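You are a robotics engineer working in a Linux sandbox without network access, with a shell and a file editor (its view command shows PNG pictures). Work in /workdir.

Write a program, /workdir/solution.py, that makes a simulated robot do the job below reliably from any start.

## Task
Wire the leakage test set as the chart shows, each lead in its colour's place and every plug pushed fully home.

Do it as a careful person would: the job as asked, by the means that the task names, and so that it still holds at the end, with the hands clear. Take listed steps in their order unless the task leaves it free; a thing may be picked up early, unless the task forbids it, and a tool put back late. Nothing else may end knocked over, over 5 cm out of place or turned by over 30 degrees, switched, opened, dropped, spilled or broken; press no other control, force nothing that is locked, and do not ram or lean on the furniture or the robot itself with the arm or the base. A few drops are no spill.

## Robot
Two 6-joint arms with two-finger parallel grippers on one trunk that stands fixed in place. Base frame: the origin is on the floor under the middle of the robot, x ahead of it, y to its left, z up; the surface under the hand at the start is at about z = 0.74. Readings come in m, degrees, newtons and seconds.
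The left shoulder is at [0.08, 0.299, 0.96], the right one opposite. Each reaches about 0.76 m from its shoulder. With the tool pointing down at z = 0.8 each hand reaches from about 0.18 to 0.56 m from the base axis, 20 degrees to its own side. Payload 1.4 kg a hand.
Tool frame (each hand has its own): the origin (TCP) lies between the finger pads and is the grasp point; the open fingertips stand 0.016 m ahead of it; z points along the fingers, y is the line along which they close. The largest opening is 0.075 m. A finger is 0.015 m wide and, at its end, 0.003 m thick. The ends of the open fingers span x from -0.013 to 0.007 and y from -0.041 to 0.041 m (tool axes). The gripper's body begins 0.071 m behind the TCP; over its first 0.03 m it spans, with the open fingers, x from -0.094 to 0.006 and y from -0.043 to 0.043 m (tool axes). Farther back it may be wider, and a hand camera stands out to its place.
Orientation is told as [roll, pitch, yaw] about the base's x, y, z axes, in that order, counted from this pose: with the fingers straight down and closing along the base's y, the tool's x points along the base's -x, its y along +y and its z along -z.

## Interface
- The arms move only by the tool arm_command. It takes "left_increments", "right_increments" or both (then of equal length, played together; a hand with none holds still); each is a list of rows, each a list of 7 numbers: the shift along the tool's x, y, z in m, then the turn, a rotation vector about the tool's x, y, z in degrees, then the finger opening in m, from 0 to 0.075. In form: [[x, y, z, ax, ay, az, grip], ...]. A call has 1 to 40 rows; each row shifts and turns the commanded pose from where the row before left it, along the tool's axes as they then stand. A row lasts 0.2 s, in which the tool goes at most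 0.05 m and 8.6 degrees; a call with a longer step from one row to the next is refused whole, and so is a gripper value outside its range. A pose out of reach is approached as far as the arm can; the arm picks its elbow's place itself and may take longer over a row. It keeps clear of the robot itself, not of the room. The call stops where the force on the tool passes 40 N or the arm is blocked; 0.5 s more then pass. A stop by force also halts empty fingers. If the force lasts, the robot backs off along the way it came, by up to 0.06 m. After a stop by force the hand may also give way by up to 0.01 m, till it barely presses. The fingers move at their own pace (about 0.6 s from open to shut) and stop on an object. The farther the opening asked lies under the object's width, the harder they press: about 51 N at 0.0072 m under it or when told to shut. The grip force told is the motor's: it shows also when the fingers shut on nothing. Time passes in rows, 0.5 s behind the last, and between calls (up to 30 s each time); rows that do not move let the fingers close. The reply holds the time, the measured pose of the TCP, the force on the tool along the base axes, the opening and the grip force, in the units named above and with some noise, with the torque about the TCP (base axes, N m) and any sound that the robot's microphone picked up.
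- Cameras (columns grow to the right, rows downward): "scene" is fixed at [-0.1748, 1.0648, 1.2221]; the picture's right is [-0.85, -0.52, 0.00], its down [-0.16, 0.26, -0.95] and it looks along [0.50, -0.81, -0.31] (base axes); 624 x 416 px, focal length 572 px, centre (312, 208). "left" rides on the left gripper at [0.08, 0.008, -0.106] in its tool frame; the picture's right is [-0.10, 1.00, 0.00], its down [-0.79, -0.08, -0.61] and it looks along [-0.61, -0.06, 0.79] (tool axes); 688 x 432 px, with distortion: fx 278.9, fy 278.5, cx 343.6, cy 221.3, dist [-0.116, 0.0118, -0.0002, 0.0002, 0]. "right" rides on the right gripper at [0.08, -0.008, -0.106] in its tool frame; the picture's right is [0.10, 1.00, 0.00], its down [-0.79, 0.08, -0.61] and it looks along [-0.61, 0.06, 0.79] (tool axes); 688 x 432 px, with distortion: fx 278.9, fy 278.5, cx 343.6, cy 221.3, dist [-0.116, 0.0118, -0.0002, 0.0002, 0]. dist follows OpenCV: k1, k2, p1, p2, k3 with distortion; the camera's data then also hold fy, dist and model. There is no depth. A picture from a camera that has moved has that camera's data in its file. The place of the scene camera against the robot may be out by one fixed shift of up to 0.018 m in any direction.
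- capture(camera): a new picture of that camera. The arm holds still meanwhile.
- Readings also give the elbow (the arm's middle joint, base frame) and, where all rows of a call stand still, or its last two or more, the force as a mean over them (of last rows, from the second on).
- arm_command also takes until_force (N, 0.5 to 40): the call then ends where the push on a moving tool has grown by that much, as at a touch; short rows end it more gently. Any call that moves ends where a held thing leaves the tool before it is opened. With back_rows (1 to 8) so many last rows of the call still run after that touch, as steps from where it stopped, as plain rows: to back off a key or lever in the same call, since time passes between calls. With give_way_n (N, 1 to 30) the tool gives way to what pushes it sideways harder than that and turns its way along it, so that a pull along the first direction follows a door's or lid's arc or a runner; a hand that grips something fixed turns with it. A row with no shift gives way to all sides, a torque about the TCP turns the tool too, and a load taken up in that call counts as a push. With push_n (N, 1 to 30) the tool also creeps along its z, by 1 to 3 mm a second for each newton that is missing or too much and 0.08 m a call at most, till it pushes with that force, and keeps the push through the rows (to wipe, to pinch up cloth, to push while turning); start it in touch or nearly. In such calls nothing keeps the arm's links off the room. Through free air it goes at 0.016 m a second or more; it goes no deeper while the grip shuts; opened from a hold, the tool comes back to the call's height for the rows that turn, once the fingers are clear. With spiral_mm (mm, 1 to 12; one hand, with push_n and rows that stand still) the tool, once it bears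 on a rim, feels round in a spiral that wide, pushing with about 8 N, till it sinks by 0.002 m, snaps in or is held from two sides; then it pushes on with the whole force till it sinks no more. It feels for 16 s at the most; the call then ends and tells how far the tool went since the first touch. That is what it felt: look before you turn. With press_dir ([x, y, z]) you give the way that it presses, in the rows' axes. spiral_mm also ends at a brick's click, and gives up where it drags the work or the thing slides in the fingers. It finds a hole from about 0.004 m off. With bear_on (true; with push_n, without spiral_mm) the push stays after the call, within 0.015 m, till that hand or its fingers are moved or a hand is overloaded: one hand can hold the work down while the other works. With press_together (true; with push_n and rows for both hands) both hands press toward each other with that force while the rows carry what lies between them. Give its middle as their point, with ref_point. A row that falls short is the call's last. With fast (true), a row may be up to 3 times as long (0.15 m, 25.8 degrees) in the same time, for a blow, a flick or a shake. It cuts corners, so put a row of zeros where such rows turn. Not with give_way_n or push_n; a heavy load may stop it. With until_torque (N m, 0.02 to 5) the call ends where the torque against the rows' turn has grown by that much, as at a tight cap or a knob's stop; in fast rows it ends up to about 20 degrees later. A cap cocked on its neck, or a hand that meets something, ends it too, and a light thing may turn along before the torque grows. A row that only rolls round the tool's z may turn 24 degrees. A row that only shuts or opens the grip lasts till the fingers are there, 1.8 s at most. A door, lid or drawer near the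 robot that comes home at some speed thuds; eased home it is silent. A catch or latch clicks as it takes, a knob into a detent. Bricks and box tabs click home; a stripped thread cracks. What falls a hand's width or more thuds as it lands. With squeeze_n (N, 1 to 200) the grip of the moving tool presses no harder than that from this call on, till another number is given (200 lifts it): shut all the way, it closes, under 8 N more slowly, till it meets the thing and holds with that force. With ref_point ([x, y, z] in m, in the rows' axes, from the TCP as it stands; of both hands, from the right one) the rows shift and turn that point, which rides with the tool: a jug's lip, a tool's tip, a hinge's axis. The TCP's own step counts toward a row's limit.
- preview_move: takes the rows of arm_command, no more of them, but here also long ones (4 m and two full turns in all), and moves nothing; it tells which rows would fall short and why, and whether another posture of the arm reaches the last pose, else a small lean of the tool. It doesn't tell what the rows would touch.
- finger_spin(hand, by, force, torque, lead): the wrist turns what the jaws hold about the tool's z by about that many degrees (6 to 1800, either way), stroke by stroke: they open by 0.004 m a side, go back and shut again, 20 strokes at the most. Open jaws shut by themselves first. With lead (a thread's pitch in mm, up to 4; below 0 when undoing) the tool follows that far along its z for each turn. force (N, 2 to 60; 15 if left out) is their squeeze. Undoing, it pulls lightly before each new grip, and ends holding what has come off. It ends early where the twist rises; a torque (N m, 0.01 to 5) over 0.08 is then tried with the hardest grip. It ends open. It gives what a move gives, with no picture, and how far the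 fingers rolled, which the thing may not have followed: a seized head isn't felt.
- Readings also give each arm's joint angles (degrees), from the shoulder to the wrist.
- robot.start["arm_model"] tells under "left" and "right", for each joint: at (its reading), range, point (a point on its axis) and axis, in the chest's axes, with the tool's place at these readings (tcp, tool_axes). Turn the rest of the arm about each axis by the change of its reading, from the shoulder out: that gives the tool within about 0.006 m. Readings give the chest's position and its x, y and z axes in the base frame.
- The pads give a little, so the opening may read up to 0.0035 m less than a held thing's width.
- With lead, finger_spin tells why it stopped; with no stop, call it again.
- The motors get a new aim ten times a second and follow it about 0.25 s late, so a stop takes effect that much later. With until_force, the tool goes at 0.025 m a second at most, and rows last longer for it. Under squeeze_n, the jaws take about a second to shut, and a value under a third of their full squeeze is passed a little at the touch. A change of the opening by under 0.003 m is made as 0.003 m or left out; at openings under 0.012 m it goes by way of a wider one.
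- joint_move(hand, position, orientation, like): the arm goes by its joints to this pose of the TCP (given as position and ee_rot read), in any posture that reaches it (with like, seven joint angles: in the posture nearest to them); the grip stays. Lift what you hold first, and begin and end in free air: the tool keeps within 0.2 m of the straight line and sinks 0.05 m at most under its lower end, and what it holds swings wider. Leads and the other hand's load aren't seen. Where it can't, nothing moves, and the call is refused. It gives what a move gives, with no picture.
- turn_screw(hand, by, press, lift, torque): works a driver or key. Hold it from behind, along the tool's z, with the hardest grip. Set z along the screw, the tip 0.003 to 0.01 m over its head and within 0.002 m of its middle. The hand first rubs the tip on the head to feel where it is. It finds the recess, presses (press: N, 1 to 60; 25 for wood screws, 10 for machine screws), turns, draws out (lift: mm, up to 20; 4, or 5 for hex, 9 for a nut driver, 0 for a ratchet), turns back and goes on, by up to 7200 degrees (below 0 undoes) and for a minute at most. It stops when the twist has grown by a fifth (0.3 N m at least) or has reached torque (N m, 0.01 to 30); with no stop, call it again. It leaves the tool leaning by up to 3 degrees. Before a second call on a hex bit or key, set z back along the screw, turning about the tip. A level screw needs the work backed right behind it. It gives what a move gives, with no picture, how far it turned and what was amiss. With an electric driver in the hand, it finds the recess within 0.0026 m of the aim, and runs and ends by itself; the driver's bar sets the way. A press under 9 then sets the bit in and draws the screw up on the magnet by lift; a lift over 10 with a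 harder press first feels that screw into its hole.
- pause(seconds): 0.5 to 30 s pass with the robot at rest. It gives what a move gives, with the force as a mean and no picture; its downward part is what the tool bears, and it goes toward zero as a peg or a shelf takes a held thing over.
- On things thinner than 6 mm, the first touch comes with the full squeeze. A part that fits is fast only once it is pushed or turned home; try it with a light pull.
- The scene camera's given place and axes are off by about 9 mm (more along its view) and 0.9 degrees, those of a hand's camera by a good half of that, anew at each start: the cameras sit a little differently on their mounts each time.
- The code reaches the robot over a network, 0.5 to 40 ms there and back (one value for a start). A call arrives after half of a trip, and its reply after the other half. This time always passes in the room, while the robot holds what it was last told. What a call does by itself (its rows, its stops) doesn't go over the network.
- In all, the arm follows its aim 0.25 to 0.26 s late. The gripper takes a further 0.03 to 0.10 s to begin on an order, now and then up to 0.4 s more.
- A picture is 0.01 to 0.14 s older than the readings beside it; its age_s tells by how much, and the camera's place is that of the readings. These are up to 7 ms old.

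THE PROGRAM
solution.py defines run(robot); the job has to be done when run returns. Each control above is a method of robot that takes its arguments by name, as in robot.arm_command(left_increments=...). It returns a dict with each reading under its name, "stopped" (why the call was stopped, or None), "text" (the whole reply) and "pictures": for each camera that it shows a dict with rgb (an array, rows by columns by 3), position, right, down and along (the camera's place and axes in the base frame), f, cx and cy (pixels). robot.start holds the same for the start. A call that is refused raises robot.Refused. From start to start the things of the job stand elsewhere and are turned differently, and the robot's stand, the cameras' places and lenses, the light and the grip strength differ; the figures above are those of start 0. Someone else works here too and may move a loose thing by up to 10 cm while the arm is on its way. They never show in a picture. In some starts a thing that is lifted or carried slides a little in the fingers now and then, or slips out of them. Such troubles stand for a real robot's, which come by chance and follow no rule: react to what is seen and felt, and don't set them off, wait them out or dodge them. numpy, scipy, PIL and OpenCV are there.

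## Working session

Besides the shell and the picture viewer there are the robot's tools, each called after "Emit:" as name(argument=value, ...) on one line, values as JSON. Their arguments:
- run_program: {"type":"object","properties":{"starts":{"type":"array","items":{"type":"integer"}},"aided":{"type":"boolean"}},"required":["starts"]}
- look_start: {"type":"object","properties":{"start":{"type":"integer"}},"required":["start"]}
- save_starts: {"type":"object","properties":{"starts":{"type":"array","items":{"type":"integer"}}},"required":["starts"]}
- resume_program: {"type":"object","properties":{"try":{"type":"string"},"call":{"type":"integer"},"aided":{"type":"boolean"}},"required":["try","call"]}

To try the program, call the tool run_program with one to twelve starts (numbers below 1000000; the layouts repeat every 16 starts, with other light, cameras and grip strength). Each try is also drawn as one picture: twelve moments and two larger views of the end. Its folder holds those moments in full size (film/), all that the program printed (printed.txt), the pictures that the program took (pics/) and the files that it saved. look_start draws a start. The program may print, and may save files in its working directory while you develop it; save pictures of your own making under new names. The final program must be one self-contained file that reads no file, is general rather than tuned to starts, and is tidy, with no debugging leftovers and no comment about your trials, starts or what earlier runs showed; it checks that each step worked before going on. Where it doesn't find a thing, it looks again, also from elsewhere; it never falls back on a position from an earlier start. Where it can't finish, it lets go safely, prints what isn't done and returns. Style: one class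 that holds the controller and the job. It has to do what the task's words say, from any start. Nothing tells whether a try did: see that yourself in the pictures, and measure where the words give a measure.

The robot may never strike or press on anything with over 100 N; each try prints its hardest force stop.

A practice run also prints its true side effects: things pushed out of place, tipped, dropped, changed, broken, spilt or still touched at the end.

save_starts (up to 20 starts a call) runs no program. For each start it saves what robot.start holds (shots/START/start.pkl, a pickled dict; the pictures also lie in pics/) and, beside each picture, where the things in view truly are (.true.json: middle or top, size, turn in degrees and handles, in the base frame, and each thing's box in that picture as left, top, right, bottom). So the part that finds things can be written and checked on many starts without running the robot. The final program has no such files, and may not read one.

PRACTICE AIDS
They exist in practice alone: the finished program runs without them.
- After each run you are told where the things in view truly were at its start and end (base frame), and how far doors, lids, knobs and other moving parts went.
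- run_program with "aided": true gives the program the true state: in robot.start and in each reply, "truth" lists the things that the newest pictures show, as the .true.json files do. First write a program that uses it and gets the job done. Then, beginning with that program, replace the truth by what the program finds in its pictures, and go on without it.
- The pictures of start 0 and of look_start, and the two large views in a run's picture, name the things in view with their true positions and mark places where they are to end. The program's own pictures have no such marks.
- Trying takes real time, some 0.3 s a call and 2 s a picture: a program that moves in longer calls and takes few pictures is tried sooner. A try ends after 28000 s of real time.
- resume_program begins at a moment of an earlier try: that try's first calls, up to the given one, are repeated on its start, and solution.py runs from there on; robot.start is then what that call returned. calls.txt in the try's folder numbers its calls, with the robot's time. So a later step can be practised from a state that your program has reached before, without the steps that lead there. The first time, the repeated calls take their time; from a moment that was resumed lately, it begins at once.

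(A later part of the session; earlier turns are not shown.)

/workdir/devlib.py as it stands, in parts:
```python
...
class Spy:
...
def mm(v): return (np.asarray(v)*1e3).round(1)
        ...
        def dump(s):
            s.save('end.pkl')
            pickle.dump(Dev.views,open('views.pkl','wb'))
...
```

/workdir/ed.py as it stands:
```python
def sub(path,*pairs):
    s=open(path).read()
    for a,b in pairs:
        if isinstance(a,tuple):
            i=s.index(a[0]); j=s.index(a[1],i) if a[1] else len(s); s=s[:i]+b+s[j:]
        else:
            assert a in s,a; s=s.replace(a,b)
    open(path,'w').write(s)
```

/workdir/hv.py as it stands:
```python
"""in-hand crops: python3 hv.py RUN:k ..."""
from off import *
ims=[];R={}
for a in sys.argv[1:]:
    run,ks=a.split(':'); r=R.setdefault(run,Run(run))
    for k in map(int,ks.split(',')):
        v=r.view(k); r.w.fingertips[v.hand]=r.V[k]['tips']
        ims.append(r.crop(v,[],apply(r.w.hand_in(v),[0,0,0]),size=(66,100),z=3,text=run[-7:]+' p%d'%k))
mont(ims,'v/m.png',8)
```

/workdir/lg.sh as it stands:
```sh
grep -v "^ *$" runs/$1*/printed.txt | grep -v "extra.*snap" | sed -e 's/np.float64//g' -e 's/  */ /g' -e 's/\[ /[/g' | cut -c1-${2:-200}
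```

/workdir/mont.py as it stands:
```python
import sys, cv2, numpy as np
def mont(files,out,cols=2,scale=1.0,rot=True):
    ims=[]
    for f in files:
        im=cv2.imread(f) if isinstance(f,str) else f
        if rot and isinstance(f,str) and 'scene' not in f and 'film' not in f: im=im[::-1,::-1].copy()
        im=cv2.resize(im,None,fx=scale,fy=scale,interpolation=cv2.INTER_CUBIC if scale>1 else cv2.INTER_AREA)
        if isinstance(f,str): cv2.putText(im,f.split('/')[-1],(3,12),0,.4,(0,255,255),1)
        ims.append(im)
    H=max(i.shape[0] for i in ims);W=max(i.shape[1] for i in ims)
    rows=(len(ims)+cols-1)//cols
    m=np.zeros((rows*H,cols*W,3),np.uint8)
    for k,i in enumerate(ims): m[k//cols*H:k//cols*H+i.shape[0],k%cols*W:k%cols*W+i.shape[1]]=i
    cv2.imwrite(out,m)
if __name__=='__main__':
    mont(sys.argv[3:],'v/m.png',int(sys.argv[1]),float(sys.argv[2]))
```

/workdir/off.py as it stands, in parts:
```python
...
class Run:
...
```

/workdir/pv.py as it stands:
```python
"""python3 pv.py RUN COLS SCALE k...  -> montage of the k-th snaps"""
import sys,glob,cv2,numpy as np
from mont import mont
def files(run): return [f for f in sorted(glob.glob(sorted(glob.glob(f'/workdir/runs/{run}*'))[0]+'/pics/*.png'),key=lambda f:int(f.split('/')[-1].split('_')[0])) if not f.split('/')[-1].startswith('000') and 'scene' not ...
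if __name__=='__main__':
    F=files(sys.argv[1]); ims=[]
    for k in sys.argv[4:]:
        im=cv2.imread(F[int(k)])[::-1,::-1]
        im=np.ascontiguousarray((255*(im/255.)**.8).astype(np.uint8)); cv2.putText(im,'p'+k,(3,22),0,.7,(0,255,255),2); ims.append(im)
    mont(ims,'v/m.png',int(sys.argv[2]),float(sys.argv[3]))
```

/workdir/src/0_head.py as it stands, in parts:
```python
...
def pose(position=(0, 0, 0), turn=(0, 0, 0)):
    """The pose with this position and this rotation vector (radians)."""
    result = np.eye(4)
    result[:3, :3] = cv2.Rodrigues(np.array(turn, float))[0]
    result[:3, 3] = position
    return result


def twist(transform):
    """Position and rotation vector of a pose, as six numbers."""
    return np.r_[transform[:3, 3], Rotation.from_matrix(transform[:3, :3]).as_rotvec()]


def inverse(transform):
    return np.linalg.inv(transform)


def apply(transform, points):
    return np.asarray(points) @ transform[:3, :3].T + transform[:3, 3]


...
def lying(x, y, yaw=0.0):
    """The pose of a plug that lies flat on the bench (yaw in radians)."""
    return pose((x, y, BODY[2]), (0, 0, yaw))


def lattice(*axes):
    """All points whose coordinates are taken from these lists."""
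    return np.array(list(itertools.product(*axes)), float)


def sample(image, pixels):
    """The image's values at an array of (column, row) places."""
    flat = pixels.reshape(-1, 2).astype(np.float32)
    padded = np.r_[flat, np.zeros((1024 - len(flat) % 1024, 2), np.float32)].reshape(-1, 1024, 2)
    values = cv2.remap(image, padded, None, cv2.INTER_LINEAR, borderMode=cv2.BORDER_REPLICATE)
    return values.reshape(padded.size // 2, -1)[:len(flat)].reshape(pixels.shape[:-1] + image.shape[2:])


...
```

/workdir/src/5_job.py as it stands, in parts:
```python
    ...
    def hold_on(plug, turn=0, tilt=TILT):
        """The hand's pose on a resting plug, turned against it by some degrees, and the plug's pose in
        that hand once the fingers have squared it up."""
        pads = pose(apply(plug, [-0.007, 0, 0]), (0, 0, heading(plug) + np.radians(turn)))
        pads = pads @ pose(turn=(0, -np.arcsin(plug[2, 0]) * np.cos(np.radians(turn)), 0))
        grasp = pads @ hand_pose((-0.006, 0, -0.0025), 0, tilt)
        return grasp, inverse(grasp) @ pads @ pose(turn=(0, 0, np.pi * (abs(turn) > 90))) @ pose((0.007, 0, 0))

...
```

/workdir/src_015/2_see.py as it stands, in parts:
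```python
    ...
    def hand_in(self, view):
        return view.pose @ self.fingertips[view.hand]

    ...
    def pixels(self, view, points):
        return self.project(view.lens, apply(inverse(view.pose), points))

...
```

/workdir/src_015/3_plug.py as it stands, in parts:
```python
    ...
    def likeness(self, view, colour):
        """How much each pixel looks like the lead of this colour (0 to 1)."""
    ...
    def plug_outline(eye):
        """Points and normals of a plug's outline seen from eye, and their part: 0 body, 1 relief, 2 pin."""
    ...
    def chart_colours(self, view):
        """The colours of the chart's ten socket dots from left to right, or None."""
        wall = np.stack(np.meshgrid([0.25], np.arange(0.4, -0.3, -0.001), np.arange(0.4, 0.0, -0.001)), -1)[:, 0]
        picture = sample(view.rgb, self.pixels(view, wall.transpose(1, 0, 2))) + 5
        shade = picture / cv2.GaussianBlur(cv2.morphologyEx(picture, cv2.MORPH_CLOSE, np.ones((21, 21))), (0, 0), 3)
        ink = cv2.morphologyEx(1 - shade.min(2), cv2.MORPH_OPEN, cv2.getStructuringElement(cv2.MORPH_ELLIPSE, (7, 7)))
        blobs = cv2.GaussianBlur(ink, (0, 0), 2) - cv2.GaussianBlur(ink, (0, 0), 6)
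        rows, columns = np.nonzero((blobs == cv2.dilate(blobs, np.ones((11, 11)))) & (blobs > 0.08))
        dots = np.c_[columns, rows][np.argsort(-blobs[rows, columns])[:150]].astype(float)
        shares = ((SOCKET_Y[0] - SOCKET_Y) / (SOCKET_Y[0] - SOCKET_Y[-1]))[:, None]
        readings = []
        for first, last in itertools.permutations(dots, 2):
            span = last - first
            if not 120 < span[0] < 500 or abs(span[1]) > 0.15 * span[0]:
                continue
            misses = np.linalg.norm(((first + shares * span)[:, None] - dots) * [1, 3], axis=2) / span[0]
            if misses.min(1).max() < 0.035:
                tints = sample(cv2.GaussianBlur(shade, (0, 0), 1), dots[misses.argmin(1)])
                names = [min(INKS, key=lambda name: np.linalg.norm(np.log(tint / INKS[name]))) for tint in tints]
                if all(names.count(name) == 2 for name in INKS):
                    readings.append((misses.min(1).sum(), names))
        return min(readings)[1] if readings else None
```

```bash
cd /workdir; python3 sm.py 017 | cut -c1-330
```

```text
== 017_start0
['black', 'red', 'red', 'yellow', 'black', 'blue', 'green', 'green', 'yellow', 'blue'] ['black', 'red', 'green', 'yellow', 'blue'] 46
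blue None l t0/28 VIA n54 p24 h18 q1.00 laid[-150. 240. 7.]
green None l t0/28 VIA n76 p30 h3 q1.00 HID0.04/0.00/0.46 laid[-70. -20. 7.]
black 0 l t0/28 n97 p36 h-4 q0.89 |1 0 0 F18/10 d18.4
black 4 l t0/28 n134 p45 h-64 q0.87 SL0.3/4.5 |0 1 -0 F18/8 d17.9
red 1 l t0/28 n179 p55 h-35 q1.00 |0 0 -1 F18/10 d19.1
red 2 l t0/28 n216 p65 h-73 q0.60 ERR[-2.1, -2.7, 0.4] |-0 0 -0 F18/8 d17.4
green 7 l t0/28 n263 p77 h-20 q0.77 |0 0 -1 F18/8 d20.1
green 6 l t0/28 n297 p86 h60 q0.90 |1 1 -0 F18/10 d18.9
yellow 3 l t0/28 n339 p96 h-9 q0.99 |1 1 -1 F18/9 d17.8
yellow 8 l t0/28 n378 p105 h-68 q1.00 ERR[-4.9, -3.7, 2.1] |-0 1 0 F12/5 d2.1 NOSNAP |-0 1 1 F12/5 d3.2 NOSNAP |-0 0 0 F18/8 d20.5
blue 5 l t0/28 n465 p122 h17 q1.00 |1 0 -0 F18/8 d19.3
blue 9 l t0/28 VIA n503 p133 h67 q0.21 ERR[2.9, 7.1, -3.0] tilt75
blue 9 l t0/28 VIA n515 p139 h63 q0.73 ERR[-0.7, 6.4, -2.8] tilt75 SL0.1/12.0 laid[-160. 220. 7.]
blue 9 l t0/28 VIA n544 p147 h30 q0.67 laid[-110. -210. 7.]
blue 9 r t0/28 n575 p153 h22 q0.47 tilt84 HID0.00/0.09/0.36 laid[-80. -220. 7.]
blue 9 r t0/28 n597 p159 h-3 q0.79 tilt86 HID0.00/0.11/0.24 laid[-90. -180. 7.] SHORT615 SHORT616
blue 9 r t0/28 n621 p165 h-0 q0.84 tilt85 HID0.00/0.00/0.27 laid[-90. -210. 7.] OUT4:0.68/-0.6
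blue 9 r t0/28 n654 p175 h-2 q0.81 tilt86 HID0.00/0.11/0.17 STOP675(ool passed its limit at 40 N) laid[-190. -210. 7.]
blue 9 r t0/28 n684 p181 h-33 q0.50 SL-3.2/1.5 HID0.00/0.04/0.11 laid[-150. -180. 7.]
blue 9 r t0/28 n709 p187 h-1 q0.50 HID0.00/0.11/0.27 laid[-150. -210. 7.]
blue 9 r t0/28 n731 p193 h-5 q0.49 HID0.00/0.05/0.19 laid[-130. -180. 7.]
blue 9 r t0/28 n753 p199 h-1 q0.60 HID0.00/0.00/0.22 laid[-130. -210. 7.]
blue 9 r t0/28 n775 p205 h-1 q0.51 HID0.00/0.11/0.24 laid[-110. -180. 7.]
blue 9 r t0/28 n798 p211 h0 q0.71 HID0.00/0.00/0.22 laid[-110. -210. 7.] OUT4:0.57/0.6
Traceback (most recent call last):
File "solution.py", line 8, in run
f=w.wire(); w.park(w.working)
File "<string>", line 1397, in wire
File "<string>", line 1365, in attempt
File "<string>", line 1359, in plug_in
File "/workdir/devlib.py", line 42, in locate
if s.count>getattr(s,'limit',24): raise RuntimeError('limit')
^^^^^^^^^^^^^^^^^^^^^^^^^^^
RuntimeError: limit
real 2166 100 268
faulty None
== 017_start15
Traceback (most recent call last):
File "solution.py", line 7, in run
w.prepare(); print(w.chart,w.order,r.n)
~~~~~~~~~^^
File "<string>", line 1379, in prepare
File "<string>", line 1255, in read_chart
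<run_path>.LeakageSetWiring.Stuck: the chart cannot be read
real 106 12 172
faulty None
== 017_start18
['black', 'red', 'red', 'yellow', 'black', 'blue', 'green', 'green', 'yellow', 'blue'] ['black', 'red', 'green', 'yellow', 'blue'] 48
blue None l t0/28 VIA n56 p25 h31 q1.00 HID0.00/0.00/0.35 laid[-150. 240. 7.]
green None l t0/28 VIA n76 p31 h-17 q1.00 HID0.01/0.00/0.50 laid[-160. -40. 7.]
black 0 l t0/28 n98 p37 h-29 q0.78 SL0.3/4.5 SL-1.9/12.0 laid[-70. 170. 7.]
black 4 l t0/28 n122 p45 h-17 q0.77 SL-1.7/10.5 laid[-90. 30. 7.]
black 0 l t0/28 n147 p53 h33 q0.69 SL-0.9/9.0 SL-1.4/10.5 laid[-70. 100. 7.]
black 0 l t0/28 n175 p61 h-5 q0.59 tilt81 SL-0.2/4.5 SL-2.4/12.0 laid[-70. 130. 7.]
black 4 l t0/28 n201 p69 h18 q0.61 tilt71 GAP18 laid[-70. 160. 7.]
black 4 l t0/28 n224 p76 h26 q0.32 tilt68 SL3.6/9.0 laid[-70. 190. 7.]
black 4 l t0/28 n250 p84 h33 q0.52 tilt69 SL2.1/7.5 SL2.6/12.0 laid[-70. 130. 7.]
red 1 l t0/28 n275 p91 h-4 q1.00 SL-1.4/10.5 laid[-80. -60. 7.]
red 1 l t0/28 n297 p98 h-22 q1.00 SL-1.2/9.0 |0 1 0 F19/13 d18.0
red 2 l t0/28 n351 p109 h-45 q1.00 SL0.8/4.5 SL1.1/4.5 SL-1.4/12.0 laid[-70. -70. 7.]
red 2 l t0/28 n379 p117 h-33 q1.00 SL0.6/4.5 SL0.6/4.5 |0 1 -0 F18/10 d18.9
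green 7 l t0/28 n431 p128 h-46 q0.88 HID0.06/0.03/0.15 laid[-140. -80. 7.]
green 7 l t0/28 n451 p134 h-31 q1.00 HID0.03/0.00/0.05 laid[-130. -120. 7.]
green 7 l t0/28 n474 p140 h-34 q1.00 SL1.8/4.5 HID0.02/0.10/0.04 laid[-120. -80. 7.]
green 7 l t0/28 n496 p146 h-17 q0.97 SL1.1/4.5 HID0.01/0.03/0.11 laid[-120. -110. 7.]
green 7 l t0/28 n519 p152 h-24 q1.00 HID0.02/0.02/0.18 laid[-110. -70. 7.]
green 7 l t0/28 n540 p158 h-10 q0.96 HID0.02/0.00/0.40 laid[-110. -100. 7.]
green 7 l t0/28 n562 p164 h-14 q1.00 HID0.02/0.08/0.21 laid[-100. -130. 7.]
yellow 3 l t0/28 n587 p170 h22 q1.00 |1 1 -0 F18/10 d19.3
yellow 8 l t0/28 n629 p179 h-61 q0.93 ERR[-6.8, 4.8, 7.2] SL-0.9/-10.5 laid[-140. -210. 7.]
yellow 8 r t0/28 n669 p187 h-45 q1.00 |1 0 -0 F18/10 d19.8
blue 5 r t-30/28 SHORT718 SHORT719 n722 p200 h112 q0.57 ERR[-1.2, -0.7, 3.5] SL4.6/0.0 SHORT739 SHORT740 SHORT741 laid[-220. 70. 7.]
Traceback (most recent call last):
File "solution.py", line 8, in run
f=w.wire(); w.park(w.working)
File "<string>", line 1397, in wire
File "<string>", line 1365, in attempt
File "<string>", line 1359, in plug_in
File "/workdir/devlib.py", line 42, in locate
if s.count>getattr(s,'limit',24): raise RuntimeError('limit')
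^^^^^^^^^^^^^^^^^^^^^^^^^^^
RuntimeError: limit
real 2148 107 245
faulty None
```

```bash
cd /workdir; export OMP_NUM_THREADS=1; bash lg.sh 017_start18 170 | grep -A1 -B1 "slide" | grep -v "^--" | sed -n 1,60p; python3 hv.py 017_start18:27,33,39,40,41,47,55,56,93,130,136,142 017_start0:32,155,161,167
```

```text
 lifted blue n64 p27 [-91.1 170. 45.1] h31 p0.1 q0.000 gap12.9 err [0.2 1.3 0.1] -0 tilt 90
 slide -0.2 0.0 2.10
 hidden 0.00 0.00 0.35
 lifted green n86 p33 [-92.3 23. 44.5] h-17 p0.3 q0.000 gap12.9 err [0.8 0.5 -0.4] -0 tilt 90
 slide 0.3 3.0 1.88
 hidden 0.01 0.00 0.50
 lifted black n106 p39 [-66.9 126.2 44.4] h-29 p0.4 q0.000 gap12.9 err [0.5 1.1 0.5] -0 tilt 89
 slide 0.6 3.0 2.21
 hidden 0.00 0.10 1.00
 slide 0.3 4.5 1.79
 near black n108 p40 [-50. 202.5 42.7] h-0 p-3.9 q0.000 gap12.9 err [0.5 0.5 0.1] -0 tilt 90
 slide -1.9 12.0 1.77
 laid black n114 p41 [-70. 170. 7.] h0 p0.0 q0.000 gap23.9 err [-2.5 15. -0. ] 1 tilt 88
 lifted black n130 p47 [-96.8 65.4 46.2] h-17 p0.2 q0.000 gap12.9 err [1.4 0.9 0.2] -8 tilt 89
 slide 0.6 3.0 2.24
 hidden 0.00 0.09 1.00
 slide 0.6 3.0 1.79
 near black n132 p48 [-49.1 10.1 42.6] h1 p-2.6 q0.000 gap12.9 err [0.4 1.2 0.2] -19 tilt 89
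 slide -1.7 10.5 1.66
 laid black n139 p49 [-90. 30. 7.] h0 p0.0 q0.000 gap23.9 err [-8.5 4. -5. ] -31 tilt 64
 lifted black n156 p55 [-59.7 152.1 44.9] h33 p0.5 q0.000 gap12.9 err [-0.6 0.7 -0.1] -1 tilt 90
 slide -0.2 0.0 2.08
 hidden 0.00 0.03 1.00
 slide -0.9 9.0 1.84
 near black n158 p56 [-50.4 204.3 41.4] h0 p-8.8 q0.000 gap12.9 err [0. 0.4 -2.9] -1 tilt 90
 slide -1.4 10.5 1.84
 laid black n167 p57 [-70. 100. 7.] h0 p0.0 q0.000 gap23.9 err [-2.5 11. -1. ] 5 tilt 81
 lifted black n183 p63 [-77.4 90.6 49.4] h-5 p-8.8 q0.000 gap12.9 err [-0. 0.8 1.1] -7 tilt 81
 slide 0.1 3.0 2.08
 hidden 0.00 0.00 1.00
 slide -0.2 4.5 1.85
 near black n185 p64 [-52.6 203.9 42.3] h0 p-4.1 q0.000 gap12.5 err [-0.1 0.9 -0.3] -20 tilt 90
 slide -2.4 12.0 1.78
 laid black n193 p65 [-70. 130. 7.] h0 p0.0 q0.000 gap23.6 err [-2.5 5. -4. ] 42 tilt 71
 lifted black n234 p78 [-75.2 151.9 52.8] h26 p-11.3 q0.000 gap12.9 err [-1.7 0.6 -0.9] -7 tilt 72
 slide 3.6 9.0 2.02
 laid black n238 p78 [-70. 190. 7.] h0 p0.0 q0.000 gap23.9 err [-4.5 5. -3. ] -13 tilt 69
 lifted black n261 p86 [-73.8 175.6 50.1] h33 p-11.6 q0.000 gap12.9 err [0.1 1.2 -0.7] -3 tilt 69
 slide 2.1 7.5 2.32
 hidden 0.00 0.11 1.00
 slide 2.6 12.0 1.70
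 laid black n267 p87 [-70. 130. 7.] h0 p0.0 q0.000 gap23.9 err [-0.5 5. -4. ] 28 tilt 65
 lifted red n283 p93 [-91.4 -84.8 44.9] h-4 p0.2 q0.000 gap12.9 err [0. 0.5 -0.1] -0 tilt 90
 slide 0.6 3.0 2.07
 hidden 0.00 0.02 0.97
 slide -1.4 10.5 1.86
 laid red n289 p94 [-80. -60. 7.] h0 p0.0 q0.000 gap23.9 err [-3.5 -1. -0. ] 21 tilt 90
 lifted red n306 p100 [-85. -52.4 44.2] h-22 p-0.2 q0.000 gap12.9 err [0.9 0.4 0.2] 0 tilt 89
 slide 0.6 3.0 2.06
 hidden 0.00 0.02 0.93
 slide -1.2 9.0 1.77
 near red n308 p101 [-51.5 164.7 41.6] h0 p-8.9 q0.000 gap12.9 err [-0.1 0.7 -2.7] -1 tilt 90
 slide -0.2 -1.5 2.03
 near red n314 p102 [-38.1 165.9 40.4] h-0 p9.7 q0.000 gap12.9 err [0.3 0.9 -0.2] -0 tilt 99
 slide -0.2 -3.0 1.92
 near red n318 p103 [-37.6 165.3 39.9] h0 p2.2 q0.000 gap12.9 err [-0.1 1.3 0.3] 0 tilt 89
 slide 0.1 -3.0 1.67
 near red n325 p104 [-37.1 165.8 40.1] h-0 p0.0 q0.000 gap12.9 err [0.4 0.7 0.1] -0 tilt 87
 lifted red n360 p111 [-80.8 -116.3 44.5] h-45 p-0.2 q0.000 gap12.9 err [0.2 0.7 -0.5] 0 tilt 89
 slide 0.8 4.5 2.17
```

View /workdir/v/m.png

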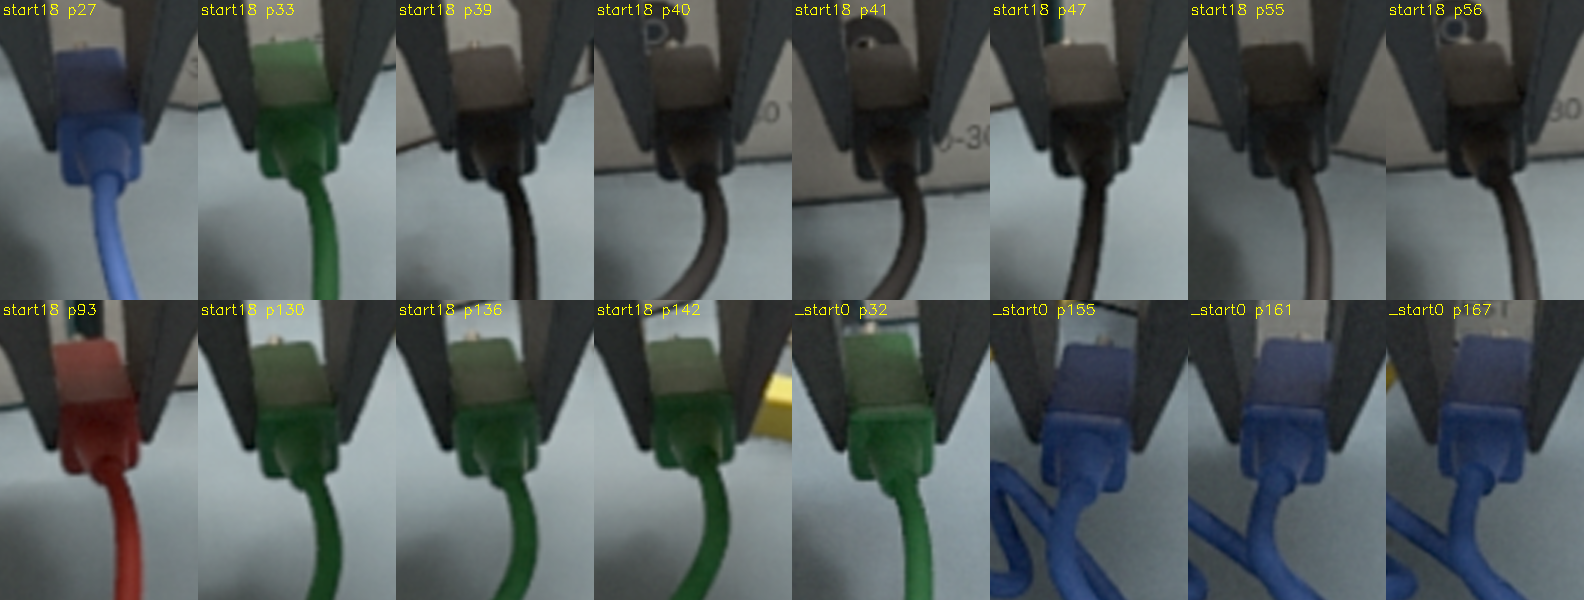

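```bash
cd /workdir; export OMP_NUM_THREADS=1; cat > mkih2.py <<'EOF'
from off import *
import os
out=[]
drops=np.arange(-0.012,0.0061,0.00025); pitches=np.radians(np.arange(-48,22,1.5))
for d in sorted(sum([glob.glob('/workdir/runs/'+a+'*') for a in sys.argv[2:]],[])):
    if not os.path.exists(d+'/views.pkl') or os.path.getsize(d+'/views.pkl')<1000: continue
    name=d.split('/')[-1]; r=Run(name); w=r.w
    for k,V in enumerate(r.V):
        if not .011<V['gap']<.0155 or not V['truth']: continue
        view=r.view(k); w.fingertips[view.hand]=V['tips']
        base=w.hand_in(view)@w.hold_on(lying(0,0))[1]
        T=[t for t in V['truth'] if 'banana' in t['name']]
        if not T: continue
        t=min(T,key=lambda t:np.linalg.norm(t['centre']-r.o-apply(base,[.0085,0,0]))); c=t['name'].split()[0]
        ce=apply(inverse(base),t['centre']-r.o+[.0005,.0005,0]); p=np.radians(90-t['tilt'])+np.arcsin(base[2,0])
        if np.linalg.norm(ce-[.0085,0,0])>.016: continue
        true=pose(ce*[1,0,1],(0,p,0))@pose((-.0085,0,0))
        logs=np.log(view.rgb+10); gx,gy=np.gradient(logs,axis=1),np.gradient(logs,axis=0)
        grey=logs.mean(2); ridge=2*grey-np.roll(grey,2,0)-np.roll(grey,-2,0)
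        F=np.zeros((len(pitches),len(drops),6),np.float32)
        for i,pitch in enumerate(pitches):
            plug=base@pose(turn=(0,pitch,0)); eye=apply(inverse(plug),view.pose[:3,3])
            pts,nor,kind=w.plug_outline(eye)
            flat=(kind==0)&(np.abs(nor[:,1])<.75)
            rear=np.linspace([-.0154,-.005,.0064],[-.0154,.005,.0064],7)
            P=lambda g:w.pixels(view,apply(plug,g)+drops[:,None,None]*base[:3,2])
            sat=lambda e,t=.15:(e/(np.abs(e)+t)).mean(1)
            fr,bo,re,rl=P(pts[flat&(pts[:,0]>0)]),P(pts[flat&(pts[:,0]<0)]),P(rear),P(pts[kind==1])
            N=lambda g,p:np.linalg.norm(sample(g,p),axis=-1)
            F[i,:,0]=sat(N(gy,fr)); F[i,:,1]=sat(N(gy,bo)); F[i,:,2]=sat(N(gy,re)); F[i,:,3]=sat(N(gx,rl)); F[i,:,4]=sat(sample(ridge,re))
            F[i,:,5]=sat(N(gy,P(rear+[.0015,0,.0006])))
        rearf=lattice([-.016],[-.0055,-.004,.004,.0055],np.linspace(-.005,.005,5)); px=w.pixels(view,apply(base@true,rearf))
        own={cc:sample(w.likeness(view,cc),px).mean() for cc in HUES}
        u=w.pixels(view,base[:3,3]); crop=cv2.getRectSubPix(view.rgb,(60,90),tuple(map(float,u)))
        out.append(dict(name=name,k=k,c=c,true=true,F=F.astype(np.float16),eye=apply(inverse(base),view.pose[:3,3]),own=own,at=base[:3,3],hand=view.hand))
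pickle.dump((out,drops,pitches),open(sys.argv[1],'wb')); print(len(out))
EOF
time python3 mkih2.py ihG.pkl 014 015 017
cat > t14.py <<'EOF'
from off import *
D,drops,pitches=pickle.load(open('ihG.pkl','rb')); pd=np.degrees(pitches)
for c in HUES:
    print(c,'own',np.percentile([d['own'][c] for d in D if d['c']==c],[0,2,10,50]).round(2),'other',np.percentile([d['own'][c] for d in D if d['c']!=c],[50,90,98,100]).round(2))
sl=[d for d in D if abs(np.degrees(twist(d['true'])[4]))>5 or abs(d['true'][2,3])>.003]
print(len(D),len(sl))
for d in sl: print(d['name'],d['k'],d['c'],mm(d['at']),'true',mm(d['true'][:3,3]),round(np.degrees(twist(d['true'])[4])))
EOF
python3 t14.py
```

```text
560
black own [0.23 0.29 0.36 0.63] other [0.   0.03 0.16 0.5 ]
red own [0.75 0.8  0.83 0.91] other [0.   0.   0.23 0.52]
green own [0.8  0.82 0.86 0.96] other [0.   0.   0.   0.32]
yellow own [0.56 0.67 0.82 0.96] other [0.   0.   0.   0.22]
blue own [0.44 0.47 0.69 0.96] other [0.   0.   0.02 0.2 ]
560 57
015_start1 107 blue [-133.2 -115.2   16.1] true [ 2.3  0.  -5.6] 1
015_start1 108 blue [-138.3 -108.4   49.5] true [ 2.8  0.  -6.1] 1
015_start1 125 black [-70.6  73.6  10.3] true [-3.6  0.  -3.2] 2
015_start17 128 black [-49.4 202.7  42.3] true [-2.1  0.  -2. ] -18
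015_start17 129 black [-35.8 206.4  40. ] true [-1.8  0.  -1.9] -18
015_start17 130 black [-35.1 205.4  39.7] true [-1.6  0.  -1.6] -18
015_start17 131 black [-46.9 204.3  38.5] true [-1.7  0.  -2.3] -18
015_start17 132 black [-32.4 206.4  39.9] true [-1.2  0.  -1.9] -18
015_start17 133 black [-33.2 206.4  38.9] true [-1.4  0.  -1.9] -18
015_start17 134 black [-34.1 205.   39.5] true [-1.6  0.  -1.6] -18
015_start21 105 blue [-67.1 207.9   8. ] true [-1.   0.   4.2] 0
015_start21 106 blue [-79.3 206.9  45.7] true [-0.8  0.   4.4] 0
015_start21 107 blue [-56.5 -28.9  43.5] true [-1.5  0.   4.5] 0
015_start21 108 blue [-42.7 -30.   40.5] true [-1.3  0.   4.5] 0
015_start21 117 blue [-34.5 -23.8   7.6] true [ 2.9  0.  -0.3] -8
015_start21 118 blue [-45.2 -19.6  43.5] true [2.6 0.  0. ] -7
015_start21 119 blue [-50.3 -28.6  40.8] true [ 3.4  0.  -0.6] -7
015_start21 120 blue [-36.1 -29.5  39.1] true [ 3.2  0.  -0.3] -7
015_start21 148 black [-73.  115.1  15.9] true [ 2.7  0.  -8.9] 1
015_start21 149 black [-83.2 122.1  53.5] true [  2.4   0.  -10.9] 4
015_start23 26 red [-121.5  -60.9   45.6] true [ 0.2  0.  -5.8] -22
015_start23 27 red [-51.  164.9  40.5] true [-0.4  0.  -4.7] -22
015_start23 28 red [-37.3 164.9  40.9] true [-0.1  0.  -4.8] -21
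015_start23 29 red [-48.1 165.5  39.7] true [-0.2  0.  -4.7] -22
015_start23 30 red [-33.2 164.7  42. ] true [-0.6  0.  -4.4] -22
015_start23 31 red [-33.  165.1  41.3] true [ 0.1  0.  -4.3] -21
015_start23 99 blue [-147.3  134.2   12. ] true [ 1.6  0.  -3.4] -4
015_start23 100 blue [-149.   124.8   51.7] true [ 1.   0.  -4.1] -4
015_start23 101 blue [ -51.  -205.3   42. ] true [ 0.1  0.  -2.7] -5
015_start23 102 blue [ -38.3 -205.6   43.2] true [-0.4  0.  -2.1] -5
015_start23 123 black [-58.  200.4  42.1] true [ 3.4  0.  -0.1] -45
015_start23 124 black [-43.2 204.9  41.9] true [3.7 0.  0.7] -44
015_start7 155 blue [-131.8 -137.2   20.1] true [ 1.1  0.  -3.9] 0
015_start7 156 blue [-142.  -133.7   55.1] true [ 1.3  0.  -4. ] 0
017_start0 69 red [-36.7 106.6  36.9] true [-0.2  0.   3.1] 0
017_start0 70 red [-36.1 106.5  37.5] true [0.2 0.  3.5] 0
017_start0 71 red [-36.4 105.4  37. ] true [-0.7  0.   3.2] 0
017_start0 107 yellow [-142.8 -202.5   47.2] true [-1.5  0.  -3.1] 1
017_start0 140 blue [-150.4  175.5    6.6] true [-10.9   0.    4.4] 14
017_start0 141 blue [-160.6  165.    40.2] true [-8.6  0.   1.9] 14
017_start0 148 blue [-170.8  193.3   11.3] true [ 0.1  0.  -3.5] 1
017_start0 149 blue [-179.9  189.3   49.5] true [ 0.3  0.  -3.7] 1
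017_start0 155 blue [-116.5 -195.8   50.7] true [-0.3  0.  -3.5] 2
017_start0 182 blue [-183.5 -208.6   10.4] true [ 3.9  0.  -3.2] 3
017_start0 183 blue [-191.5 -206.6   49.1] true [ 2.1  0.  -4.9] 3
017_start0 206 blue [-128.3 -209.2   10.7] true [ 0.3  0.  -3.4] 2
017_start18 77 black [-65.3 156.8  12.9] true [1. 0. 2.] 7
017_start18 78 black [-74.9 152.1  53.2] true [1.5 0.  1.8] 7
017_start18 85 black [-62.3 181.7  11.4] true [-1.9  0.   1.3] 10
017_start18 86 black [-72.5 176.5  50.5] true [-1.6  0.   1.2] 9
017_start18 87 black [-47.6  10.8  42.6] true [-1.3  0.   1.7] 9
017_start18 180 yellow [ -77.2 -208.8   13.7] true [ 6.7  0.  -6.1] -6
017_start18 181 yellow [ -80.1 -198.3   51.8] true [ 7.2  0.  -4. ] -6
017_start18 182 yellow [ -50.  -166.8   42. ] true [ 8.   0.  -4.9] -6
017_start18 183 yellow [ -36.4 -165.6   37.7] true [ 7.5  0.  -3.2] -10
017_start18 201 blue [-182.7  186.6   12.6] true [11.8  0.  -3.1] 6
017_start18 202 blue [-183.7  174.8   47.2] true [11.4  0.  -3.6] 6
real	1m42.573s
user	1m34.989s
sys	0m7.014s
```

```bash
cd /workdir; export OMP_NUM_THREADS=1; python3 - <<'EOF'
from off import *
r=Run('017_start15'); print(len(r.V),[ (k,v['hand'],mm(v['pose'][:3,3])) for k,v in enumerate(r.V)][17:])
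EOF
python3 pv.py 017_start15 3 0.75 18 19 20 21 22 23
```

```text
27 [(17, 'left', array([-133.1,   84. ,  267.7])), (18, 'left', array([-238.7,    0.2,  248.1])), (19, 'left', array([-193.4,  122.7,  298.7])), (20, 'left', array([-176.5,   34.6,  255.4])), (21, 'left', array([-134.9,   83. ,  268.7])), (22, 'left', array([-236.6,    2.4,  251.7])), (23, 'left', array([-195.3,  124. ,  299.4])), (24, 'right', array([-190.5,   24.7,  263.1])), (25, 'right', array([-144.1,   78.3,  280.5])), (26, 'right', array([-246.4,   -0.8,  257.1]))]
```

View /workdir/v/m.png

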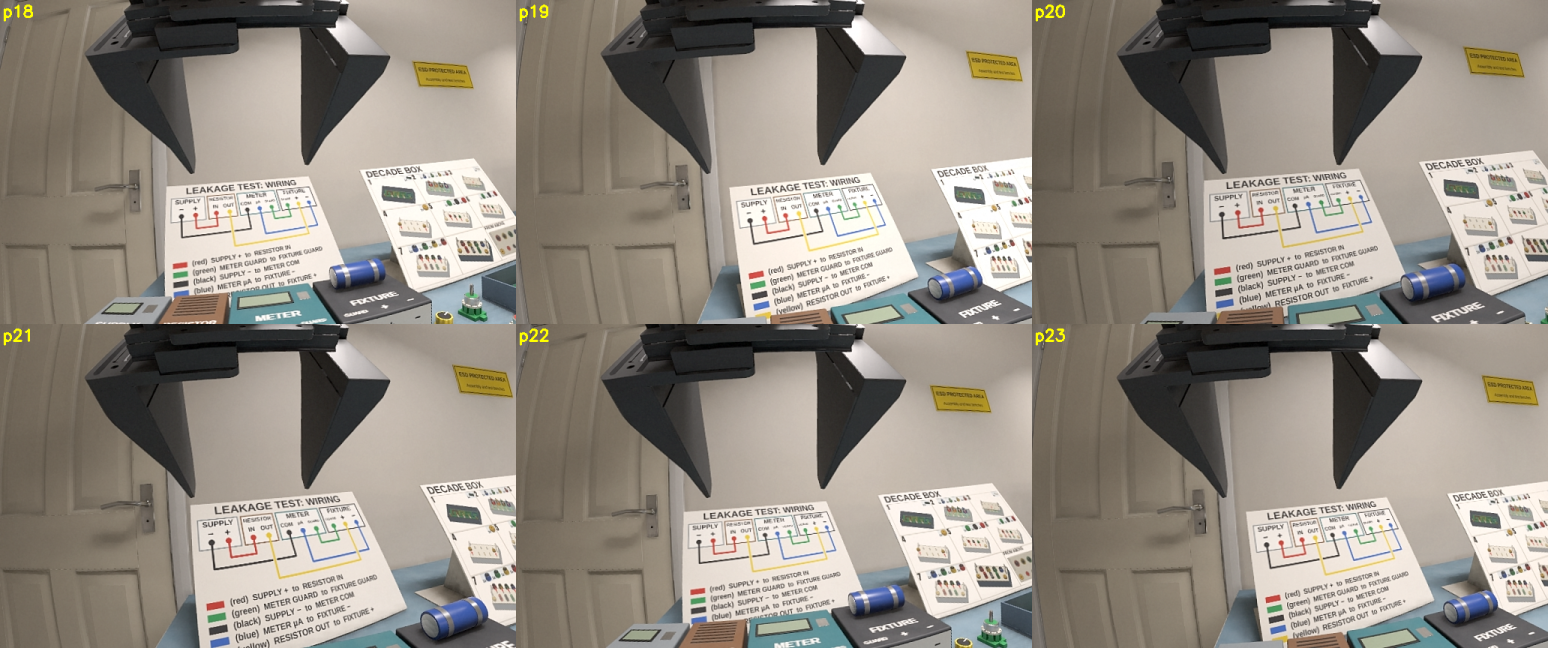

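```bash
cd /workdir; export OMP_NUM_THREADS=1; cat > t15.py <<'EOF'
from off import *
ims=[]
for run,ks in (('017_start15',(16,17,18)),('017_start18',(18,)),('017_start0',(17,)),('015_start8',(18,))):
  r=Run(run); self=r.w
  for k in ks:
    view=r.view(k)
    wall = np.stack(np.meshgrid([0.25], np.arange(0.4, -0.3, -0.001), np.arange(0.4, 0.0, -0.001)), -1)[:, 0]
    picture = sample(view.rgb, self.pixels(view, wall.transpose(1, 0, 2))) + 5
    shade = picture / cv2.GaussianBlur(cv2.morphologyEx(picture, cv2.MORPH_CLOSE, np.ones((21, 21))), (0, 0), 3)
    ink = cv2.morphologyEx(1 - shade.min(2), cv2.MORPH_OPEN, cv2.getStructuringElement(cv2.MORPH_ELLIPSE, (7, 7)))
    blobs = cv2.GaussianBlur(ink, (0, 0), 2) - cv2.GaussianBlur(ink, (0, 0), 6)
    rows, columns = np.nonzero((blobs == cv2.dilate(blobs, np.ones((11, 11)))) & (blobs > 0.08))
    dots = np.c_[columns, rows][np.argsort(-blobs[rows, columns])[:150]]
    im=np.ascontiguousarray(np.clip(picture,0,255).astype(np.uint8)[...,::-1])
    for d in dots: cv2.circle(im,tuple(map(int,d)),7,(255,0,255),1)
    ims.append(im[100:,50:600]); print(run,k,len(rows),self.chart_colours(view))
mont(ims,'v/m.png',3,1)
EOF
python3 t15.py
```

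```text
017_start15 16 166 None
017_start15 17 159 None
017_start15 18 186 None
017_start18 18 171 None
017_start0 17 133 None
015_start8 18 148 None
```

View /workdir/v/m.png

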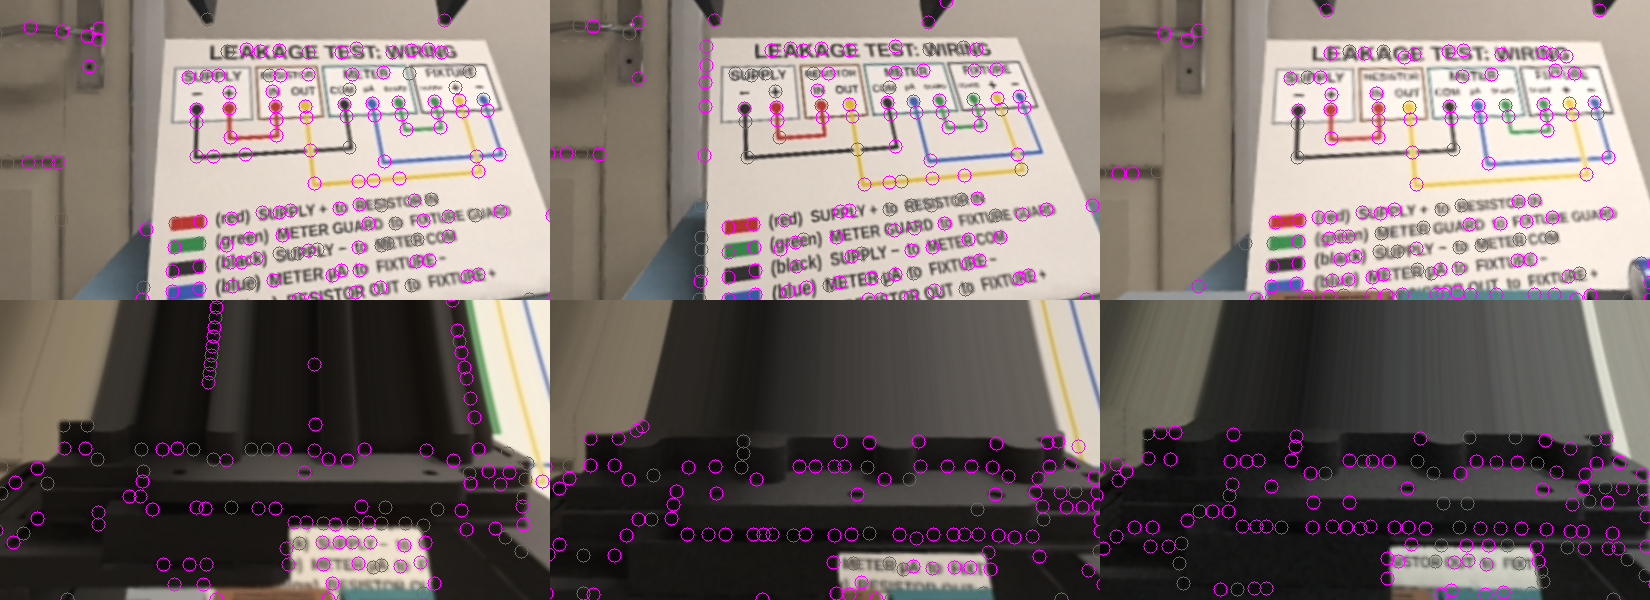

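```bash
cd /workdir; export OMP_NUM_THREADS=1; python3 - <<'EOF'
from ed import sub
sub('src/3_plug.py',(('        shares = ((SOCKET_Y[0]',None),'''        even = (SOCKET_Y[0] - SOCKET_Y) / (SOCKET_Y[0] - SOCKET_Y[-1])
        slants = np.geomspace(0.64, 1 / 0.64, 13)[:, None]
        shares = (slants * even / (1 + (slants - 1) * even))[..., None]
        tints, readings = sample(cv2.GaussianBlur(shade, (0, 0), 1), dots), []
        names = [min(INKS, key=lambda name: np.linalg.norm(np.log(tint / INKS[name]))) for tint in tints]
        for first, last in itertools.permutations(dots, 2):
            span = last - first
            if not 120 < span[0] < 500 or abs(span[1]) > 0.25 * span[0]:
                continue
            misses = np.linalg.norm(((first + shares * span)[:, :, None] - dots) * [1, 3], axis=3) / span[0]
            misses = misses[misses.min(2).sum(1).argmin()]
            colours = [names[index] for index in misses.argmin(1)]
            if misses.min(1).max() < 0.03 and all(colours.count(name) == 2 for name in INKS):
                readings.append((misses.min(1).sum(), colours))
        return min(readings)[1] if readings else None
'''))
EOF
cat > t15.py <<'EOF'
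from off import *
import os
CH=['black', 'red', 'red', 'yellow', 'black', 'blue', 'green', 'green', 'yellow', 'blue']
for d in sorted(sum([glob.glob('/workdir/runs/'+a+'*') for a in sys.argv[1:]],[])):
  if os.path.getsize(d+'/views.pkl')<1000: continue
  r=Run(d.split('/')[-1]); self=r.w; t=time.time()
  print(d[-10:],[(lambda c:'ok' if c==CH else c)(self.chart_colours(r.view(k))) for k,v in enumerate(r.V[:30]) if v['pose'][2,2]>-.5 and v['pose'][2,3]>.24],round(time.time()-t,1))
EOF
python3 t15.py 014 015 017
cat > t16.py <<'EOF'
from off import *
D,drops,pitches=pickle.load(open('ihG.pkl','rb')); pd=np.degrees(pitches); i0=np.abs(pd).argmin()
def tip(d,est):
    t=apply(d['true'],[PIN_TIP,0,0]); e=apply(est,[PIN_TIP,0,0]); sl=(t-d['eye'])[2]/(t-d['eye'])[0]
    return ((e-t)[2]-sl*(e-t)[0])*1e3
N=[d for d in D if abs(np.degrees(twist(d['true'])[4]))<=3 and abs(d['true'][0,3])<.005 and d['at'][2]>.03]
S=[d for d in D if np.degrees(twist(d['true'])[4])<-12]
print(len(N),len(S))
for W in ((1,1,0,.5,1,0),(1,1,0,.5,0,0),(0,1,0,.5,0,0),(1,1,.5,.5,0,0),(1,1,0,.5,.5,0),(1,1,0,.5,.5,.5),(1,1,0,.5,0,.7),(1,1,0,0,0,0),(1,1,0,1,0,0)):
    W=np.array(W,np.float32); E=[];M=[]
    for d in N:
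        s=d['F'].astype(np.float32)@W; j=s[i0].argmax(); E.append(tip(d,pose((0,0,drops[j])))); M.append(s[pd<-11].max()-s[np.abs(pd)<4].max())
    MS=[(lambda s:s[pd<-11].max()-s[np.abs(pd)<4].max())(d['F'].astype(np.float32)@W) for d in S]
    E=np.array(E); m=np.median(E); runs=sorted({d['name'] for d in N})
    print(W,'z %.2f sd %.2f out %d'%(m,1.48*np.median(np.abs(E-m)),(np.abs(E-m)>2).sum()),'margin',np.percentile(M,[50,95,99,100]).round(2),'slid',np.sort(MS).round(2)[[0,1,2,5,-1]],np.array([np.median(E[[d['name']==r for d in N]]) for r in runs]).round(1))
EOF
python3 t16.py
```

```text
014_start1 [None, None, 'ok', 'ok'] 4.3
387 15
[1.  1.  0.  0.5 1.  0. ] z 0.37 sd 0.75 out 29 margin [-0.57 -0.15  0.09  0.11] slid [0.55 0.72 0.73 0.82 1.07] [0.4 0.1 0.7 0.2 0.2 0.6 0.2 0.4 0.5 0.3]
[1.  1.  0.  0.5 0.  0. ] z 0.44 sd 0.68 out 8 margin [-0.27 -0.04  0.01  0.16] slid [0.14 0.23 0.29 0.4  0.69] [0.4 0.3 0.5 0.3 0.2 0.7 0.4 0.2 0.4 0.6]
[0.  1.  0.  0.5 0.  0. ] z 0.23 sd 0.83 out 25 margin [-0.06 -0.    0.01  0.05] slid [0.01 0.01 0.02 0.03 0.2 ] [ 0.2 -0.1  0.4  0.2 -0.2  0.3  0.2  0.1  0.4  0.5]
[1.  1.  0.5 0.5 0.  0. ] z 0.44 sd 0.74 out 7 margin [-0.32 -0.06 -0.01  0.05] slid [0.2  0.3  0.3  0.48 0.79] [0.4 0.3 0.3 0.5 0.2 0.7 0.3 0.3 0.5 0.8]
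[1.  1.  0.  0.5 0.5 0. ] z 0.34 sd 0.67 out 17 margin [-0.5  -0.09  0.01  0.17] slid [0.35 0.47 0.49 0.63 0.88] [0.4 0.1 0.6 0.2 0.3 0.6 0.3 0.2 0.5 0.2]
[1.  1.  0.  0.5 0.5 0.5] z 0.24 sd 0.64 out 19 margin [-0.53 -0.15 -0.01  0.1 ] slid [0.41 0.63 0.63 0.71 1.  ] [0.3 0.1 0.5 0.1 0.1 0.5 0.2 0.1 0.4 0.3]
[1.  1.  0.  0.5 0.  0.7] z 0.33 sd 0.73 out 16 margin [-0.31 -0.06  0.02  0.06] slid [0.28 0.43 0.48 0.58 0.89] [ 0.3  0.1  0.4  0.2 -0.1  0.5  0.2  0.1  0.3  0.6]
[1. 1. 0. 0. 0. 0.] z 0.46 sd 0.66 out 8 margin [-0.21  0.02  0.07  0.18] slid [0.14 0.15 0.19 0.23 0.49] [0.5 0.3 0.5 0.3 0.2 0.7 0.4 0.2 0.4 0.6]
[1. 1. 0. 1. 0. 0.] z 0.41 sd 0.69 out 7 margin [-0.32 -0.08  0.02  0.14] slid [0.17 0.3  0.37 0.42 0.93] [0.3 0.2 0.5 0.2 0.2 0.7 0.4 0.2 0.4 0.5]Traceback (most recent call last):
  File "/workdir/t15.py", line 5, in <module>
    if os.path.getsize(d+'/views.pkl')<1000: continue
       ~~~~~~~~~~~~~~~^^^^^^^^^^^^^^^^
  File "<frozen genericpath>", line 86, in getsize
FileNotFoundError: [Errno 2] No such file or directory: '/workdir/runs/014_start3/views.pkl'
```

```bash
cd /workdir; export OMP_NUM_THREADS=1; sed -i 's/  if os.path.getsize/  if not os.path.exists(d+"\/views.pkl") or os.path.getsize/' t15.py; python3 t15.py 014 015 017
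cat > t17.py <<'EOF'
from off import *
D,drops,pitches=pickle.load(open('ihG.pkl','rb')); pd=np.degrees(pitches).round(1); i0=np.abs(pd).argmin()
D=[d for d in D if d['at'][2]>.03]
tp=np.array([np.degrees(twist(d['true'])[4]) for d in D])
for W in ((1,1,0,.5,1,0),(1,1,0,.5,.5,0),(1,1,0,.5,.7,.3)):
  for lim in (-9,-12,-15):
    M=[]
    for d in D:
        s=d['F'].astype(np.float32)@np.array(W,np.float32); M.append(s[(pd<=lim)&(pd%3==0)].max()-s[(pd==0)|(pd==3)|(pd==-3)].max())
    M=np.array(M); print(W,lim,'level',np.sort(M[tp>-4])[-8:].round(2),'mid',M[(tp<=-4)&(tp>-12)].round(2),'slid',np.sort(M[tp<=-12])[:4].round(2))
EOF
python3 t17.py
```

```text
014_start1 [None, None, 'ok', 'ok'] 4.4
014_start7 [None, None, None, None, 'ok', 'ok'] 6.6
015_start1 [None, None, 'ok', 'ok'] 4.5
15_start17 [None, None, 'ok', 'ok'] 4.2
15_start21 [None, None, None, None, 'ok', 'ok'] 6.2
15_start23 [None, None, None, 'ok', 'ok'] 5.8
015_start7 [None, None, None, 'ok', 'ok'] 5.9
015_start8 [None, 'ok', None, 'ok', 'ok'] 5.6
017_start0 [None, None, 'ok', 'ok'] 4.3
17_start15 ['ok', None, None, 'ok', 'ok', 'ok', 'ok', 'ok', 'ok', 'ok', 'ok', 'ok', 'ok', 'ok'] 15.5
17_start18 [None, None, None, 'ok', 'ok'] 5.5
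(1, 1, 0, 0.5, 1, 0) -9 level [0.07 0.08 0.08 0.1  0.1  0.11 0.11 0.12] mid [ 0.19 -0.07  0.19 -0.27 -0.32 -0.07 -0.25  0.17  0.7 ] slid [0.54 0.69 0.7  0.7 ]
(1, 1, 0, 0.5, 1, 0) -12 level [0.06 0.07 0.08 0.1  0.1  0.11 0.11 0.12] mid [-0.1  -0.21  0.01 -0.27 -0.45 -0.33 -0.25  0.17  0.7 ] slid [0.54 0.69 0.7  0.7 ]
(1, 1, 0, 0.5, 1, 0) -15 level [0.05 0.06 0.07 0.08 0.1  0.1  0.11 0.12] mid [-0.1  -0.28 -0.14 -0.27 -0.61 -0.33 -0.38  0.08  0.42] slid [0.54 0.69 0.7  0.7 ]
(1, 1, 0, 0.5, 0.5, 0) -9 level [0.03 0.04 0.07 0.08 0.09 0.12 0.14 0.16] mid [ 0.17 -0.01  0.2  -0.09 -0.18 -0.02 -0.25  0.03  0.42] slid [0.32 0.45 0.5  0.52]
(1, 1, 0, 0.5, 0.5, 0) -12 level [0.02 0.03 0.04 0.08 0.09 0.12 0.14 0.16] mid [-0.11 -0.13  0.03 -0.09 -0.31 -0.33 -0.25  0.03  0.42] slid [0.32 0.45 0.5  0.52]
(1, 1, 0, 0.5, 0.5, 0) -15 level [0.02 0.02 0.03 0.04 0.08 0.12 0.14 0.16] mid [-0.11 -0.2  -0.07 -0.09 -0.53 -0.33 -0.25 -0.06  0.15] slid [0.32 0.45 0.5  0.52]
(1, 1, 0, 0.5, 0.7, 0.3) -9 level [0.07 0.07 0.08 0.09 0.11 0.12 0.14 0.14] mid [ 0.29  0.05  0.3  -0.24 -0.16  0.03 -0.26  0.13  0.57] slid [0.44 0.63 0.64 0.65]
(1, 1, 0, 0.5, 0.7, 0.3) -12 level [0.04 0.07 0.08 0.09 0.11 0.12 0.14 0.14] mid [ 0.01 -0.07  0.13 -0.24 -0.32 -0.29 -0.26  0.13  0.57] slid [0.44 0.63 0.64 0.65]
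(1, 1, 0, 0.5, 0.7, 0.3) -15 level [0.03 0.04 0.07 0.08 0.11 0.12 0.14 0.14] mid [ 0.01 -0.12 -0.02 -0.24 -0.54 -0.37 -0.29  0.03  0.31] slid [0.44 0.63 0.64 0.65]
```

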